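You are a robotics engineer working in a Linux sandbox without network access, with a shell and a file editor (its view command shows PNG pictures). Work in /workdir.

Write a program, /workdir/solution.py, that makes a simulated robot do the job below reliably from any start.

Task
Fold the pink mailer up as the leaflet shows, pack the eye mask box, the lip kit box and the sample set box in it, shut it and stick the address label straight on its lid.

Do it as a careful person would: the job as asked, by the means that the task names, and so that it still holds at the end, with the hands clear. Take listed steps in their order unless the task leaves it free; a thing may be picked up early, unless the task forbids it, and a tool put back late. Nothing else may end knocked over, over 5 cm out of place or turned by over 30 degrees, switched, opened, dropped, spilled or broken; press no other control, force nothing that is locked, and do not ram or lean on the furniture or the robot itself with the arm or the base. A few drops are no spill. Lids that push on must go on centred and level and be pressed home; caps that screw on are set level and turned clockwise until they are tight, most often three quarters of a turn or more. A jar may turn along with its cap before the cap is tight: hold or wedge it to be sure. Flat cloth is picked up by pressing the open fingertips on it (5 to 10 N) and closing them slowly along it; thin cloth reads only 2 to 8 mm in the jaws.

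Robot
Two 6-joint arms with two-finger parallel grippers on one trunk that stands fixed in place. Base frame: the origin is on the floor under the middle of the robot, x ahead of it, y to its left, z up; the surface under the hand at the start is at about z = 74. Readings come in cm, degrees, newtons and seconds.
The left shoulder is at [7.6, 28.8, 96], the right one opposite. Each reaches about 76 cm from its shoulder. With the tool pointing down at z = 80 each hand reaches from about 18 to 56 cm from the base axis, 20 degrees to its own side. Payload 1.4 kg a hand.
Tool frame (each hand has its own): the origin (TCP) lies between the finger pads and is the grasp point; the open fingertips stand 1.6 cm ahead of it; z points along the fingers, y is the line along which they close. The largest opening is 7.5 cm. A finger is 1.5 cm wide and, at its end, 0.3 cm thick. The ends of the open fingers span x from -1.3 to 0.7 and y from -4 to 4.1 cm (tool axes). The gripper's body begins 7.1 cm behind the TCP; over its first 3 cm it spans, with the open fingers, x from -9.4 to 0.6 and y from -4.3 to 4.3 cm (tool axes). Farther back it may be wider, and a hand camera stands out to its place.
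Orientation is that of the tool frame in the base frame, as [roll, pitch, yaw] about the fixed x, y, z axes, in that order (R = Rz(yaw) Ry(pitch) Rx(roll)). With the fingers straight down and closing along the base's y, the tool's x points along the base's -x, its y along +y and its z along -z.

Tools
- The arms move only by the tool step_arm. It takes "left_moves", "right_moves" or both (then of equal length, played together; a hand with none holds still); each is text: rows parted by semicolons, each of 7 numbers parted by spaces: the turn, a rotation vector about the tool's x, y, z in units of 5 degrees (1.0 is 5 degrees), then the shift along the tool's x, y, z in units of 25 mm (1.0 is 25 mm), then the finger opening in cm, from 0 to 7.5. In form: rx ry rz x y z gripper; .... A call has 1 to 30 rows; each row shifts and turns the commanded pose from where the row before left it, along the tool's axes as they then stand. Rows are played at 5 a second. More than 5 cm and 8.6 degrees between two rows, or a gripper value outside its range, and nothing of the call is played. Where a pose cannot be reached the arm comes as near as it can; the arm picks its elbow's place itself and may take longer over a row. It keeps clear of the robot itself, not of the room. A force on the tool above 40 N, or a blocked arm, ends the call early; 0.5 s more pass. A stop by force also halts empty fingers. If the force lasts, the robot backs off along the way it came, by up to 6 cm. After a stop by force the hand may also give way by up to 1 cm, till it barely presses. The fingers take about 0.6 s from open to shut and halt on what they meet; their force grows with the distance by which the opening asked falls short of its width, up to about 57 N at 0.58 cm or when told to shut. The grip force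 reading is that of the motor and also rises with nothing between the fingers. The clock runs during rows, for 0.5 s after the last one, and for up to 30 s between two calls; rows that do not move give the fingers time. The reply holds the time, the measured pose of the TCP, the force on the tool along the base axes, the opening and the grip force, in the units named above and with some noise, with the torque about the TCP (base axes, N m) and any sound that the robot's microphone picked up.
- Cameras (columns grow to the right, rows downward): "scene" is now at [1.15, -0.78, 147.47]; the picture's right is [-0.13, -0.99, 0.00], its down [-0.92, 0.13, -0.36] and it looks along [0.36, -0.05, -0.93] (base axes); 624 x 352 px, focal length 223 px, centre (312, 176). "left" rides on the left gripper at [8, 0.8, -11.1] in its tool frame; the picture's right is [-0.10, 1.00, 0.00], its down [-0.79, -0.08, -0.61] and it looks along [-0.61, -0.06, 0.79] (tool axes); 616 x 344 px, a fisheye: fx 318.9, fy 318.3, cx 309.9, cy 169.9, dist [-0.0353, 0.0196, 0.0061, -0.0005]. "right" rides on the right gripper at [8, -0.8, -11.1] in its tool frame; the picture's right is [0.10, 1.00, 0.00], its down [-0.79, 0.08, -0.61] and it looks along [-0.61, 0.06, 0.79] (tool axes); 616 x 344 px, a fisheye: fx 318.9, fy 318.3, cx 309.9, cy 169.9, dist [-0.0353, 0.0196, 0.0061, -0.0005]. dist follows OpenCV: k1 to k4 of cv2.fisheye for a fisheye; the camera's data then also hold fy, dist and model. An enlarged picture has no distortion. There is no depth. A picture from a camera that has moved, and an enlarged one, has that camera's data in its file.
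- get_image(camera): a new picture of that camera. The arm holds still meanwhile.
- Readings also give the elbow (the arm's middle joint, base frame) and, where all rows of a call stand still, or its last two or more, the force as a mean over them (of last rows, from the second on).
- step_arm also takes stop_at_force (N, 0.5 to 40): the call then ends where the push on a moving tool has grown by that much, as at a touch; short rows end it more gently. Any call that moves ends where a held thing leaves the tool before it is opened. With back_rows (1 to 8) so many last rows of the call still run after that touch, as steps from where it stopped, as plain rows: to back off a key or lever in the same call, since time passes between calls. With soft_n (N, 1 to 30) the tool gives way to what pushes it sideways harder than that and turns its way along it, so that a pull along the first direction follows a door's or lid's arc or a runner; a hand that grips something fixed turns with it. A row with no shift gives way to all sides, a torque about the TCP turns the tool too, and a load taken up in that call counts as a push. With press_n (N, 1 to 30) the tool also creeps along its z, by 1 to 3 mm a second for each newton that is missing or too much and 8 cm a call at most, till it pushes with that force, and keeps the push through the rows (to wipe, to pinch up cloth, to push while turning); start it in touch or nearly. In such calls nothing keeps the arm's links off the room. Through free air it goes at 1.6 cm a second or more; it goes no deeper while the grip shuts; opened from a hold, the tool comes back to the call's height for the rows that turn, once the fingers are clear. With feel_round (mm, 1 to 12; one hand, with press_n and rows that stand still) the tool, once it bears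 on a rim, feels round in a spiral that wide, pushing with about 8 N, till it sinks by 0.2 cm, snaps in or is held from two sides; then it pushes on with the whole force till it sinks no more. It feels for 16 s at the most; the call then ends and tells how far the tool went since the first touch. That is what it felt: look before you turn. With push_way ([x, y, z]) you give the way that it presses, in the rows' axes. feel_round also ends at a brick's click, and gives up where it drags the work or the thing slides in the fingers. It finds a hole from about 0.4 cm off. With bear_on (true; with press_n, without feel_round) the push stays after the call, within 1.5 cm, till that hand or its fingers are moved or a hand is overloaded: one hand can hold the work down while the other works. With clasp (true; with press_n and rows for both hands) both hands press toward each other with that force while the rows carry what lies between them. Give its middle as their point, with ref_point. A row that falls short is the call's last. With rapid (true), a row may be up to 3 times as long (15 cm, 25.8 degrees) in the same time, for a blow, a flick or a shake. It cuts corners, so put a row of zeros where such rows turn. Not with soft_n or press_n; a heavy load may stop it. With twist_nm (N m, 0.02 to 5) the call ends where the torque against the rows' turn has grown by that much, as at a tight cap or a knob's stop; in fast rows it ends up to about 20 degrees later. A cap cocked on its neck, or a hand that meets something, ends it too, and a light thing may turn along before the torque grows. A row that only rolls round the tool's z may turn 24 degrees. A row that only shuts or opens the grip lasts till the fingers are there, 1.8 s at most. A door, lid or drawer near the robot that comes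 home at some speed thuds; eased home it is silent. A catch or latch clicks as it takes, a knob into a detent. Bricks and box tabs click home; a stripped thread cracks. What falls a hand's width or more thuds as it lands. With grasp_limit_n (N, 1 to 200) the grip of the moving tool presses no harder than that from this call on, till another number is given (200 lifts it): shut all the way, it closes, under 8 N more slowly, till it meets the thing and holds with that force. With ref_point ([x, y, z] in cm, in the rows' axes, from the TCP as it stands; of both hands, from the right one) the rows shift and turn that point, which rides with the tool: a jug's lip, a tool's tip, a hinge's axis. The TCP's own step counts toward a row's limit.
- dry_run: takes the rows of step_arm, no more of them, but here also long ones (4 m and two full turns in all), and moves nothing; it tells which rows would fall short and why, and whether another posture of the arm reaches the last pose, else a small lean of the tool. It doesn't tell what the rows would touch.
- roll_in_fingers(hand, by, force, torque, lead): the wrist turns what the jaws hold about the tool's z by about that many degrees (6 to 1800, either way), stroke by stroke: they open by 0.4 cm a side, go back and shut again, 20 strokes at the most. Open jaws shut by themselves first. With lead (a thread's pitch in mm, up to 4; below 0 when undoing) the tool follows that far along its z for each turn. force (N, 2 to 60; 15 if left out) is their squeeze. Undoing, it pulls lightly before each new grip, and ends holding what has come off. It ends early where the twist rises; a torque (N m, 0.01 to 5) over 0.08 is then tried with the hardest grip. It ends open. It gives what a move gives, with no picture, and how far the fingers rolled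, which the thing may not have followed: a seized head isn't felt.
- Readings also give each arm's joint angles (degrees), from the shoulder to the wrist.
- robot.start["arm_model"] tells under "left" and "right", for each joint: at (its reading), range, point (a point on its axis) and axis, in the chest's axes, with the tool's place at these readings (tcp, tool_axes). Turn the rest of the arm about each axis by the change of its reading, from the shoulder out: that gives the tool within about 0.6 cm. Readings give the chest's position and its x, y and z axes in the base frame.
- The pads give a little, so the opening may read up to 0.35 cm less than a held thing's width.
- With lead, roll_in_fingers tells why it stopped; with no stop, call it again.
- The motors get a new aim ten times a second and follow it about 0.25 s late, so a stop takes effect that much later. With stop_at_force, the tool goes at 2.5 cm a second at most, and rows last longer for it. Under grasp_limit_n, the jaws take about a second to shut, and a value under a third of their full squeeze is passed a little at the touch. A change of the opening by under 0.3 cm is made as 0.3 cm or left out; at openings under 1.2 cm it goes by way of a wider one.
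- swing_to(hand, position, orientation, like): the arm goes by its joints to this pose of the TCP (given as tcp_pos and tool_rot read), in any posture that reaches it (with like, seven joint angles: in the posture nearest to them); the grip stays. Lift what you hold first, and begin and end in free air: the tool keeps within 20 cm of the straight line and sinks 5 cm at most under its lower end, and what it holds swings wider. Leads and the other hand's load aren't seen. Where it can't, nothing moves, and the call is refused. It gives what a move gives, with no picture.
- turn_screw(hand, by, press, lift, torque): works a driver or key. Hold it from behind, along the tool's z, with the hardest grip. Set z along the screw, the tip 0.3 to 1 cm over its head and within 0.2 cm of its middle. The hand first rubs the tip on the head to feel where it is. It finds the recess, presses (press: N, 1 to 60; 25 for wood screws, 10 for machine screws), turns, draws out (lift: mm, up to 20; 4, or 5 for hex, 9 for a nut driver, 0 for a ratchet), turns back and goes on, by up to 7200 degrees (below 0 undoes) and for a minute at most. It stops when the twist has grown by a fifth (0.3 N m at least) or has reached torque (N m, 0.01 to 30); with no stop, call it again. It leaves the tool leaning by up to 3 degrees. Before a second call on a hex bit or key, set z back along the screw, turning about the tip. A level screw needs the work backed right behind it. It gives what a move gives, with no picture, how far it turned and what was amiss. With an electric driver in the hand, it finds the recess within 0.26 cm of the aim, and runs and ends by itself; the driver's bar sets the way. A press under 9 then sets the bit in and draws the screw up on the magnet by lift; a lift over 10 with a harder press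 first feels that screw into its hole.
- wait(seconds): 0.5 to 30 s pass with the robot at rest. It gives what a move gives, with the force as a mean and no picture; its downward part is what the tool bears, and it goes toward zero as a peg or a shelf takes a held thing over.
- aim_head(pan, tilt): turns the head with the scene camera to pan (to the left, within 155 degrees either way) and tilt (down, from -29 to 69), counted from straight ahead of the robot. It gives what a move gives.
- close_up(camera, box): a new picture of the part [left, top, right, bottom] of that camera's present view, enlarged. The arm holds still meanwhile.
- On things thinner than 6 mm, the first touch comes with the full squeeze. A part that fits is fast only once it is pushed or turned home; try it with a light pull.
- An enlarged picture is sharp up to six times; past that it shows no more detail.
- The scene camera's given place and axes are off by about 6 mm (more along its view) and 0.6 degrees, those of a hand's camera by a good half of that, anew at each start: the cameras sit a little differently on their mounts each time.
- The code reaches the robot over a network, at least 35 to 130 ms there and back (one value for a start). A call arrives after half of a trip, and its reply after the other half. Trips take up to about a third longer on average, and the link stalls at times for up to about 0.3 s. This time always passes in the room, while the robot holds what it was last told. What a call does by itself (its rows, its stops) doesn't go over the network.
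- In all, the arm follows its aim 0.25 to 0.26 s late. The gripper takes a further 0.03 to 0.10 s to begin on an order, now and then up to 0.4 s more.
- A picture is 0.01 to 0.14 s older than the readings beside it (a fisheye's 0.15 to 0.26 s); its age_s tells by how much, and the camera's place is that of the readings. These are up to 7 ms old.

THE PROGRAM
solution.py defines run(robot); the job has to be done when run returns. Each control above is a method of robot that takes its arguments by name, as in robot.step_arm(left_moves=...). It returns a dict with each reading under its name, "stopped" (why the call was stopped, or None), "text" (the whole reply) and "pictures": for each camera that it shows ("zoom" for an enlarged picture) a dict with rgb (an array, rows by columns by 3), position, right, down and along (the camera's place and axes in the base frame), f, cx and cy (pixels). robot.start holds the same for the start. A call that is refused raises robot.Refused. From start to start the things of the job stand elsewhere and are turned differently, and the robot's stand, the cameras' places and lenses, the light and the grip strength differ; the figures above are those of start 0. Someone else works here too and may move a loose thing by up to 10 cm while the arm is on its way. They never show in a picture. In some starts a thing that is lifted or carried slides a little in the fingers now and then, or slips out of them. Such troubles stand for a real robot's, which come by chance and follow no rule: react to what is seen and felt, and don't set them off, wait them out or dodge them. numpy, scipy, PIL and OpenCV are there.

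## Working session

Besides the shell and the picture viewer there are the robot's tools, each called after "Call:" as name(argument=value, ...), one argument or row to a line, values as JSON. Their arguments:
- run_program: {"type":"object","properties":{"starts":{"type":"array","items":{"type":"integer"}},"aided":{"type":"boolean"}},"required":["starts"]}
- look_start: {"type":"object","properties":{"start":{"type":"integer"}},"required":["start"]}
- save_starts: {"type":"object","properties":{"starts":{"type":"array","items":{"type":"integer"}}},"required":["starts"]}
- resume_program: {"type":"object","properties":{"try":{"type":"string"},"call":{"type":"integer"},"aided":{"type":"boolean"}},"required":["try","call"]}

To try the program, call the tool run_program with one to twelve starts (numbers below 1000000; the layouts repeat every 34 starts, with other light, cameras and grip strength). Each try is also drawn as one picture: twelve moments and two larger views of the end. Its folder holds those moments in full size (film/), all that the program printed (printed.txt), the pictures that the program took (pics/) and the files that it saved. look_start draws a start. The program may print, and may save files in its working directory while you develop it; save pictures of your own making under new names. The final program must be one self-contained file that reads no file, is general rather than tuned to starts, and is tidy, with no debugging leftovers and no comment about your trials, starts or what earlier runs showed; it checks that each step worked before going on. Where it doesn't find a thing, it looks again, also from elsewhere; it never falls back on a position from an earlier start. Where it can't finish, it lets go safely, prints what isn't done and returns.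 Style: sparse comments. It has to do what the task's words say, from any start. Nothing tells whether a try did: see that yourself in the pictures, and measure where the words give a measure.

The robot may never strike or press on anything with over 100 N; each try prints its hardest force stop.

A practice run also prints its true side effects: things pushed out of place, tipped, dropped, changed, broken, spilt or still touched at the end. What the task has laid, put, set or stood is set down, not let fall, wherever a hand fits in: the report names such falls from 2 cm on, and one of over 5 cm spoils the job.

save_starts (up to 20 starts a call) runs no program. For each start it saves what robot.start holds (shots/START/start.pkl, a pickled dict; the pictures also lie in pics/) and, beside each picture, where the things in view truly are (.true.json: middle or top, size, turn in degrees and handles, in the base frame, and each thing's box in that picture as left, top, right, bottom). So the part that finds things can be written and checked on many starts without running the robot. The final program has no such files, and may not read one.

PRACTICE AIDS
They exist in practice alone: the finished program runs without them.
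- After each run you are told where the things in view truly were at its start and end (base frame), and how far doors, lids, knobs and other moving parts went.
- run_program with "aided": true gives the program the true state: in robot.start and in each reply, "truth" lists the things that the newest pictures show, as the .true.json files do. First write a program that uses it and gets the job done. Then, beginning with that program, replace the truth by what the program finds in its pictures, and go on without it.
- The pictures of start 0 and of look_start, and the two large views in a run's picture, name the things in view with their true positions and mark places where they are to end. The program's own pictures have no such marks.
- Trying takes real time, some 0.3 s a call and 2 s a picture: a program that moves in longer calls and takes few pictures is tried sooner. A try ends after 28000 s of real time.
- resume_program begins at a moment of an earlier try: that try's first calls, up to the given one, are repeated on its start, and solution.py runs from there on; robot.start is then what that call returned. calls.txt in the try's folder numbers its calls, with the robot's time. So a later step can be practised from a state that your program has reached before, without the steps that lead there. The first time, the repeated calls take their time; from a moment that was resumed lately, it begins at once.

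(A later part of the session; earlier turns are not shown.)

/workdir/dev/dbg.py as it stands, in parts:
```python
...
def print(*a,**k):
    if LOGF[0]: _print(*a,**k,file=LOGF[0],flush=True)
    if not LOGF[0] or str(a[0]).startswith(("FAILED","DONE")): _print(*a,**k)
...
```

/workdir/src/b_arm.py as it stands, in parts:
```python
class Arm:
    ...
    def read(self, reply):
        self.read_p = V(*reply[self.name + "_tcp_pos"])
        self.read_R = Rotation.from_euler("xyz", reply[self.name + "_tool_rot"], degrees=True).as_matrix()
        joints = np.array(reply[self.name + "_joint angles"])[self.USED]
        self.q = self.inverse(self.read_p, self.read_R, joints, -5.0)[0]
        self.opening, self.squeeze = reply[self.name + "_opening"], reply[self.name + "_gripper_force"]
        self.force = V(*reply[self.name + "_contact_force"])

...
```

```bash
cd /workdir && cat dev/src_132/h_walls.py
```

```text
def ear_pose(m, angle, lean, grip=0, radius=2.4, height=2.9, slope=None, finger=0):
    """Fingers pointing at the back right ear's crease along the slope, their tips where it would be at that angle."""
    R, (c, s) = m.bent(earBR=angle if slope is None else slope).frame("earBR"), cs(lean)
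    point = m.bent(earBR=angle).on("earBR", 8.98 + radius, 5.9 + height)
    return at(point, tool(R @ V(-c, -s, 0), R[:, 2]), grip, finger)


def scoop_pose(m, lean, angle, radius, slope=82):
    return ear_pose(m, angle, lean, 4, radius, slope=slope, finger=-1)


def handle_pose(m, angle, wall, grip=0):
    return ear_pose(m.bent(back=wall), angle, 34, grip, height=3.6)


def side_tool(m, side, tilt, lean):
    """Fingers closing across a side wall, pointing inward by the tilt and towards the lid by the lean."""
    (c, s), (cl, sl) = cs(tilt), cs(lean)
    return tool(m.R @ V(-side * s * cl, sl, -c * cl), m.R @ V(-c, 0, side * s))


def front_pose(m, angle, grip, off=0.0):
    """The left hand's pinch of the front wall from above."""
    m = m.bent(front=angle)
    R, (c, s) = m.frame("front"), cs(32)
    return at(m.on("front", -4.5, -9.7, CARD / 2 + off), tool(R @ V(s, c, 0), R[:, 2]), grip)


def choose_places(job):
    """Shift the working places so that the blank and the left hand stay clear of the feeder, leaflet and wall."""
    blocks, blank = job.fixtures(), job.m

    def blank_room(shift):
        job.shift = shift
        rims = np.vstack([job.place(36, 1, -113).rim(), job.place(39, 1, -96).bent(back=60).rim()])
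        return min(distance(blocks, rims).min(), 2.5) + shift @ (0.5, 0.15)

    def hand_room(y):
        m = Mailer.lying(39, y, -88, blank.angles).bent(back=88)
        return 0.1 * y + sum(min(*[job.left.clearance(job.left.joints_for(pose)[0], blocks, 0) for pose in way], 2.0)
                             for way in (flap_approach(m, -1), back_ear_way(m, -1)[:6]))

    job.shift = max((V(x, y) for x in (0, -1, -2) for y in range(0, -9, -1)), key=blank_room)
    job.left_y = max(range(-4, -17, -2), key=hand_room)
    print("   places", job.shift, job.left_y)  #D


def drag_places(m, goal):
    return [m.towards(goal, share) for share in np.linspace(0, 1, 2 + int(apart(m, goal) / 3))]


def plan_scoop(job, goal):
    """The right hand's lean and the left hand's hold for taking the blank to the goal by its ear, or None."""
    m, things, arm = job.m, job.things(), job.right
    places = drag_places(m, goal)
    room = [distance(things, place.rim()).min() for place in places]
    if min(room) < min(1.0, room[0], room[-1]) - 0.3 or not on_table(job, m(16, 8.8), 1):
        return None
    for lean in (0, -8, 8, -15):
        poses = [scoop_pose(m, lean, *p) for p in ((0, 7), (56, 5.4), (3, 7, 48), (42, 2.4, 45))]
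        way = [poses[0].moved(6 * Z), *poses, *[ear_pose(place, 45, lean) for place in places]]
        if arm.rate(way, things, floor=1.0) < 1.0:
            continue
        joints = [arm.joints_for(pose)[0] for pose in poses]
        if max(q[2] for q in joints[:2]) > STIFF_ELBOW:
            continue
        for point in (m(u, v, CARD) for u, v in ((-4, 5), (-7, 5), (-4, 8.8), (-11, 3))):
            for tilt, swing in ((12, 8), (12, -30), (20, 0), (3, 0)):
                hold = at(point, ori(bearing(point - job.left.points[0]) + swing, tilt), 7)
                if all(job.left.rate([hold, hold.moved(8 * Z)], things, q, 1.5) > 1.5 for q in joints):
                    return lean, hold
    return None


def scoop(job, lean, hold):
    """Lift the back right ear off the table and pinch it, while the left hand holds the blank; False if that missed."""
    rig, arm, left, planned = job.rig, job.right, job.left, job.m
    over = scoop_pose(planned, lean, 0, 7)
    rig.go(left, hold.moved(8 * Z).freely(), hold.moved(3 * Z))
    rig.go(arm, over.moved(6 * Z).freely(), over.moved(3 * Z), over.moved(3 * Z))
    if job.look(dict(earBR=2 + planned["earBR"] / 2), arm) > 2.5:
        return False
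    m, hold = job.m, hold.carried(planned, job.m)
    inward = -m.R[:, 0]

    def tip(*place):
        return scoop_pose(m, lean, *place)

    rig.move({left: [hold.moved(Z), hold, hold.pushing(-16 * Z)], arm: [tip(0, 7).moved(1.3 * Z)]}, speed=0.7)
    if m["earBR"] < 18:
        down, edge = tip(-0.5, 6.44), tip(-0.5, 5.44)
        rig.go(arm, down, down.pushing(-4 * Z), edge.pushing(-3 * Z), edge.pushing(6 * inward - 4 * Z), speed=0.7)
        # Easing off lets the fingertip sink to the table again, so that it bears on the whole edge of the card.
        rig.go(arm, *[edge.pushing(a * inward - b * Z) for a, b in ((2.5, 7), (2.5, 7), (6, 7), (6, 3.5))])
        rig.go(arm, *[tip(a, 5.44).pushing(6 * (cs(a / 2)[0] * inward - cs(a / 2)[1] * Z)) for a in range(4, 57, 4)])
        peek(job, arm, "lifted")  #D
        rig.go(arm, tip(45, 6.2), tip(25, 8, 65), speed=2)
    rig.go(arm, tip(6, 7, 48), speed=2)
    rig.go(arm, tip(9, 5, 48), tip(20, 3.6, 48), tip(42, 2.4, 45), speed=1)
    rig.go(arm, *[ear_pose(m, 45, lean, grip, finger=-1) for grip in (3, 2, 1)], *[ear_pose(m, 45, lean)] * 3)
    rig.go(left, hold.moved(Z), hold.moved(8 * Z), left.rest)
    job.m = m.bent(earBR=42)
    print("   scooped", lean, arm.opening)  #D
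    return PINCHED < arm.opening < 1


def release(job, *arms, opening=3.0, back=8.0):
    """Open the fingers of the hands that are down where they are, and draw them back."""
    poses = {arm: arm.pose.opened(max(opening, arm.opening)) for arm in arms if arm.tip()[2] < TABLE + 18}
    if poses:
        job.rig.move({arm: [pose] * 3 + [pose.back(back)] for arm, pose in poses.items()}, grasp_limit_n=200)


def fetch_blank(job):
    """Bring the flat blank to the working place; ends with its back right ear in the right hand."""
    rig, arm, goal = job.rig, job.right, job.place(36, 1, -113).bent(earBR=42)
    job.park(job.left, arm)
    job.look(half=42)
    for _ in range(8):
        for _ in range(12):
            plan = plan_scoop(job, goal)
            if plan:
                break
            shove(job, job.place(36, -2, -100))
        if plan and scoop(job, *plan):
            lean = plan[0]
            drag = [ear_pose(m.bent(back=6), 45, lean) for m in drag_places(job.m, goal)]
            rig.go(arm, *drag, ear_pose(goal, 42, lean), speed=2)
            job.m = goal
            if arm.opening > PINCHED and job.look() < 3:
                m = job.m
                rig.go(arm, *[ear_pose(m, 42, lean, 1.5)] * 2, handle_pose(m, 42, 0, 1.5), *[handle_pose(m, 42, 0)] * 4)
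                if arm.opening > PINCHED:
                    return
        release(job, arm, back=4)
        job.park(job.left, arm)
        job.m = job.m.bent(earBR=min(job.m["earBR"], 12))
        job.look(dict(earBR=8), half=42)
    raise Failed("the blank could not be picked up")


def take_stock(job):
    """Let go of the mailer and see how its walls and ears have sprung back."""
    release(job, job.left, job.right, opening=4)
    job.park(job.left, job.right)
    job.m = Mailer.lying(*job.m.t[:2], job.m.yaw, job.m.angles).bent(front=42, back=42)
    job.look(dict(front=12, back=12), shift=2, spin=8, half=42)
    job.look(dict(front=3, back=4, lid=2, earBR=16, earFR=16, earBL=8, earFL=8), half=42)


def regain_ear(job):
    """Take the back right ear again where it stands."""
    def grasp(m, grip=5.5):
        return handle_pose(m, max(m["earBR"], 42 - m["back"] / 3), m["back"], grip)

    if job.m["back"] < 16:
        return fetch_blank(job)
    reach_for(job, job.right, grasp)
    job.rig.go(job.right, grasp(job.m, 2), *[grasp(job.m, 0)] * 4)
    print("   ear again", job.right.opening)  #D


def crease_back_wall(job):
    """Fold the back wall well over by its ear and keep it there, so that it will stand by itself."""
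    rig, arm = job.rig, job.right

    def sweep(wall):
        m = first.towards(last, np.clip((wall - 20) / 70, 0, 1))
        return handle_pose(m, np.interp(wall, (0, 60, 90, 115), (42, 22, 10, 0)), wall)

    for _ in range(4):
        first, last = job.m, job.place(38, 0, -80)
        if arm.opening > PINCHED:
            rig.go(arm, *[sweep(wall) for wall in (*range(10, 141, 10), 145) if wall > first["back"]])
            see(job, "over")  #D
            rig.call("wait", seconds=25)
            rig.go(arm, *map(sweep, range(140, 79, -10)))
            job.m = last.bent(back=80, earBR=14)
        print("   creased", arm.opening)  #D
        if arm.opening > PINCHED:
            return
        take_stock(job)
        regain_ear(job)
    raise Failed("the back wall could not be creased")


def catch_front_wall(job):
    """Lean the back wall back till the floor tips up, take the front wall and set the floor down again."""
    rig, left, right = job.rig, job.left, job.right
    first, last = job.m, job.place(39, 1, -102)
    leaning = [handle_pose(first.towards(last, t), 14 + 10 * t, 80 - 40 * t) for t in np.linspace(0, 1, 6)]
    rig.go(right, *leaning, speed=2, spin=4)
    if right.opening < PINCHED:
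        return False
    job.m = last.placed(last.centre, turn(-26 * last.R[:, 0]) @ last.R).bent(back=66, earBR=24)
    job.look(dict(back=6, lid=3, front=2 + last["front"] / 4, wingR=8), lift=1.2)
    tipped = job.m
    wide = front_pose(tipped, 30, 7, -1.5)
    rig.go(left, wide.back(6).moved(6 * Z).freely(), wide.back(6), wide, speed=2)
    rig.go(left, *[front_pose(tipped, 30, *p) for p in ((5, -1), (3, -0.5), (1, 0), (0, 0), (0, 0), (0, 0))])
    print("   front", left.opening)  #D
    if left.opening < PINCHED:
        release(job, left, opening=7)
        job.park(left)
        rig.go(right, *leaning[::-1], speed=2, spin=4)
        job.m = first
        return False
    flat, shares = job.place(39, 1, -96), np.linspace(0, 1, 8)
    rig.move({left: [front_pose(tipped.towards(flat, t), 30 + 62 * t, 0) for t in shares],
              right: [handle_pose(last.towards(flat, t), 24, 40 + 50 * t, 1.5) for t in shares]}, together=True)
    job.m = flat.bent(back=75, earBR=15)
    release(job, right, back=6)
    job.park(right)
    see(job, "lowered")  #D
    return left.opening > PINCHED


def regain_front_wall(job):
    """Pinch a front wall that has sprung back half way, and bring it upright to the working place."""
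    rig, left, angle = job.rig, job.left, job.m["front"] + 14
    reach_for(job, left, lambda m: front_pose(m, angle, 5.5, -1.2))
    m = job.m
    rig.go(left, *[front_pose(m, angle, *p) for p in ((3, -1), (1.5, -0.6), (0, -0.3), (0, 0), (0, 0), (0, 0))])
    print("   front regained", left.opening)  #D
    if left.opening < PINCHED:
        return False
    job.m = job.place(42, 0, -99)
    way = [front_pose(m.towards(job.m, t), angle + (92 - angle) * t, 0) for t in np.linspace(0, 1, 8)]
    rig.go(left, *way, speed=1.5)
    return left.opening > PINCHED


def raise_front_wall(job):
    """Ends with the left hand holding the front wall upright and the floor down on the table."""
    rig, left = job.rig, job.left
    for _ in range(5):
        if regain_front_wall(job) if job.m["front"] > 32 else catch_front_wall(job):
            rig.go(left, left.goal.pushing(-6 * Z), speed=1)
            rig.go(left, left.pose.opened(0), *[left.pose.opened(1.5)] * 3)
            job.m = job.m.bent(front=68)
            job.look(dict(front=8, back=8, lid=1, earBR=10, wingR=8))
            m = job.m = job.m.bent(front=90)
            rig.go(left, front_pose(m, 85, 1.5), *[front_pose(m, 91, 0)] * 4, front_pose(m, 91, 0).pushing(-3 * Z))
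            print("   front again", left.opening)  #D
            if left.opening > PINCHED:
                return
        take_stock(job)
        if job.m["front"] <= 32:
            regain_ear(job)
            crease_back_wall(job)
    raise Failed("the front wall could not be raised")


def back_ear_way(m, side):
    """Poses in which a fingertip pushes a back ear right round; low down where the wall is loose, or it would open."""
    name, loose, outward = "earB" + "LR"[side > 0], m["back"] < 82, side * m.R[:, 0]
    m = m.bent(back=63) if loose else m
    way = [at(m.bent(**{name: a}).on(name, side * 12.4, 7.5 if loose else 8.3, -0.35),
              side_tool(m, side, 45, np.interp(a, (0, 130), (18 * (side < 0), 42))), 0)
           for a in (-20, *range(0, 166 if loose else 196, 15))]
    return [way[0].moved(5 * outward + 5 * Z).freely(), way[0].moved(3 * outward), *way]


def front_ear_way(m, side):
    """Poses in which a fingertip pushes a front ear right round; the leaning left one swings wide of the corner."""
    def tip(angle):
        (c, s), wide = cs(angle), np.interp(angle, (15, 75, 135, 180), (0, 0.9, 0.9, 0)) * (side < 0)
        height, tilt, lean = (3.8, 20, np.interp(angle, (0, 120), (10, 0))) if side > 0 else (4.6, 35, 16)
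        point = m(side * (9 + 3.6 * c + 0.4 * s), -5.9 + 3.6 * s - 0.6 * c + wide, height)
        return at(point, side_tool(m, side, tilt, lean), 0)

    return [tip(-30).moved(8 * Z).freely(), tip(-30).moved(3 * Z), *map(tip, range(-30, 181, 15))]


def push_ear(job, side, way, seconds):
    rig, arm = job.rig, job.arm(side)
    rig.go(arm, *way[:3])
    rig.go(arm, *way[3:], speed=2)
    see(job, "ear", (4 * side, 0, 3), 20)  #D
    rig.call("wait", seconds=float(seconds))
    rig.go(arm, *way[:6:-1], way[7].moved(5 * side * job.m.R[:, 0] + 7 * Z))


def fold_ears(job, side, enough, holds=(1, 1)):
    """Push the back and the front ear of a side round; the longer (s) they are held, the less they spring back."""
    back, front = "earB" + "LR"[side > 0], "earF" + "LR"[side > 0]
    for seconds in (holds, np.maximum(holds, 12), (20, 20)):
        if min(job.m[back], job.m[front]) >= enough:
            return
        if job.m[back] < enough:
            loose = job.m["back"] < 82
            push_ear(job, side, back_ear_way(job.m, side), seconds[0] + 9 * loose)
            job.m = job.m.bent(back=61 if loose else job.m["back"], **{back: 82})
        if job.m[front] < enough:
            push_ear(job, side, front_ear_way(job.m, side), seconds[1])
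            job.m = job.m.bent(**{front: 88})
        job.park(job.arm(side))
        job.look({"front": 2, "back": 5, "lid": 1, "wingR": 5, back: 24, front: 24}, half=28)
    if min(job.m[back], job.m[front]) < enough - 10:
        raise Failed("an ear does not stay folded")


def pull_back_wall(job):
    """Pinch the back right ear from above and pull its wall upright; it falls back less far than before."""
    rig, arm, m = job.rig, job.right, job.m

    def ear(wall, grip, angle=90):
        point = m.bent(back=wall, earBR=angle).on("earBR", 12.18, 9.1)
        return at(point, side_tool(m, 1, 0, 35 + 0.4 * (wall - 90)), grip)

    wide = ear(m["back"], 5, m["earBR"])
    rig.go(arm, wide.back(8).freely(), wide)
    rig.go(arm, ear(m["back"], 2), *[ear(m["back"], 0)] * 4, grasp_limit_n=200)
    print("   back ear", arm.opening)  #D
    if arm.opening > PINCHED:
        rig.go(arm, *[ear(wall, 0) for wall in (*np.linspace(m["back"], 94, 5), 94)])
        see(job, "pulled", (4, 0, 3), 20)  #D
        rig.go(arm, *[ear(84, 0)] * 2)
        job.m = m.bent(back=76)
    release(job, arm, back=7)
    job.look(dict(front=2, back=5, earBR=8, earFR=6))


def clamp_ears(job):
    """Pinch both right ears lightly, drag the back one down till its wall is upright and grip; False if it is not."""
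    rig, arm, m = job.rig, job.right, job.m

    def both(wall, grip):
        """Only the last centimetre of the fingers grips, so their tips have to be in the gap between the ears."""
        point = m.bent(back=wall, earBR=90).on("earBR", 14.42 + job.overlap, 7.2)
        return at(point, side_tool(m, 1, 0, 22 + 0.4 * (wall - 77)), grip)

    wall = m["back"]
    wide = both(wall, 6).moved(2.5 * max(cs(m["earBR"])[0], 0) * m.R[:, 0])
    rig.go(arm, wide.back(9).freely(), wide)
    rig.settle(arm, both(wall, 1.5))
    start = arm.goal
    # The first touch on thin card is often harder than asked for.
    for opening in (1.5, 1.9, 1.3, 1.7, 2.1, 1.4, 1.8, 2.2, 1.6, 2.0):
        rig.go(arm, *[start.opened(opening)] * 3, grasp_limit_n=4)
        rig.go(arm, *[start.opened(0)] * 7, grasp_limit_n=1)
        print("   both ears", arm.opening, arm.squeeze)  #D
        if arm.squeeze < 9:
            break
    for _ in range(9):
        short = 87 - job.m["back"]
        if abs(short) < 2.5 or wall > 106 or not PINCHED < arm.opening < DOUBLE:
            break
        wall += np.sign(short) * np.clip(0.7 * abs(short) + 4 * (wall == m["back"]), 3, 10)
        rig.go(arm, *[both(wall, 0).moved(start.p - both(m["back"], 0).p)] * 2, speed=0.5)
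        job.look(dict(back=5, lid=0.5), shift=0.3, spin=1)
    print("   dragged", arm.opening, arm.squeeze, wall)  #D
    rig.go(arm, *[arm.goal] * 5, grasp_limit_n=200)
    print("   clamped", arm.opening, m.local(arm.tip()))  #D
    return PINCHED < arm.opening < DOUBLE and 83 < job.m["back"] < 91


def clamp_walls(job):
    """With the left hand on the front wall, get both walls upright in one pinch of the right hand."""
    for _ in range(7):
        fold_ears(job, 1, 66)
        if job.m["back"] < 72:
            pull_back_wall(job)
        if job.m["back"] < 69:
            continue
        if clamp_ears(job):
            release(job, job.left, opening=2)
            job.park(job.left)
            job.m = job.m.bent(earBR=88, earFR=88)
            if walls_upright(job):
                return
            regain_walls(job)
        else:
            release(job, job.right, back=9)
            job.overlap += -0.25 if job.overlap > 0.1 else 0.7
            job.m = job.m.bent(back=min(job.m["back"], 75))
            job.look(dict(front=2, back=6, earBR=8, earFR=6))
    raise Failed("the back wall could not be set upright")


def walls_upright(job):
    """Whether the right hand still has both ears; a wall that it has lost springs far back."""
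    job.m = job.m.bent(front=89)
    job.look(dict(front=13, back=4, lid=1), spin=5)
    return job.right.opening > PINCHED and job.m["front"] > 80 and job.m["back"] > 81


def regain_walls(job):
    """Begin again at the front wall; the next pinch of the ears goes farther onto the one that was lost."""
    job.overlap = np.clip(job.overlap + 0.2 * (job.m["front"] <= 80) - 0.25 * (job.m["back"] <= 81), -0.05, 0.9)
    take_stock(job)
    raise_front_wall(job)
```

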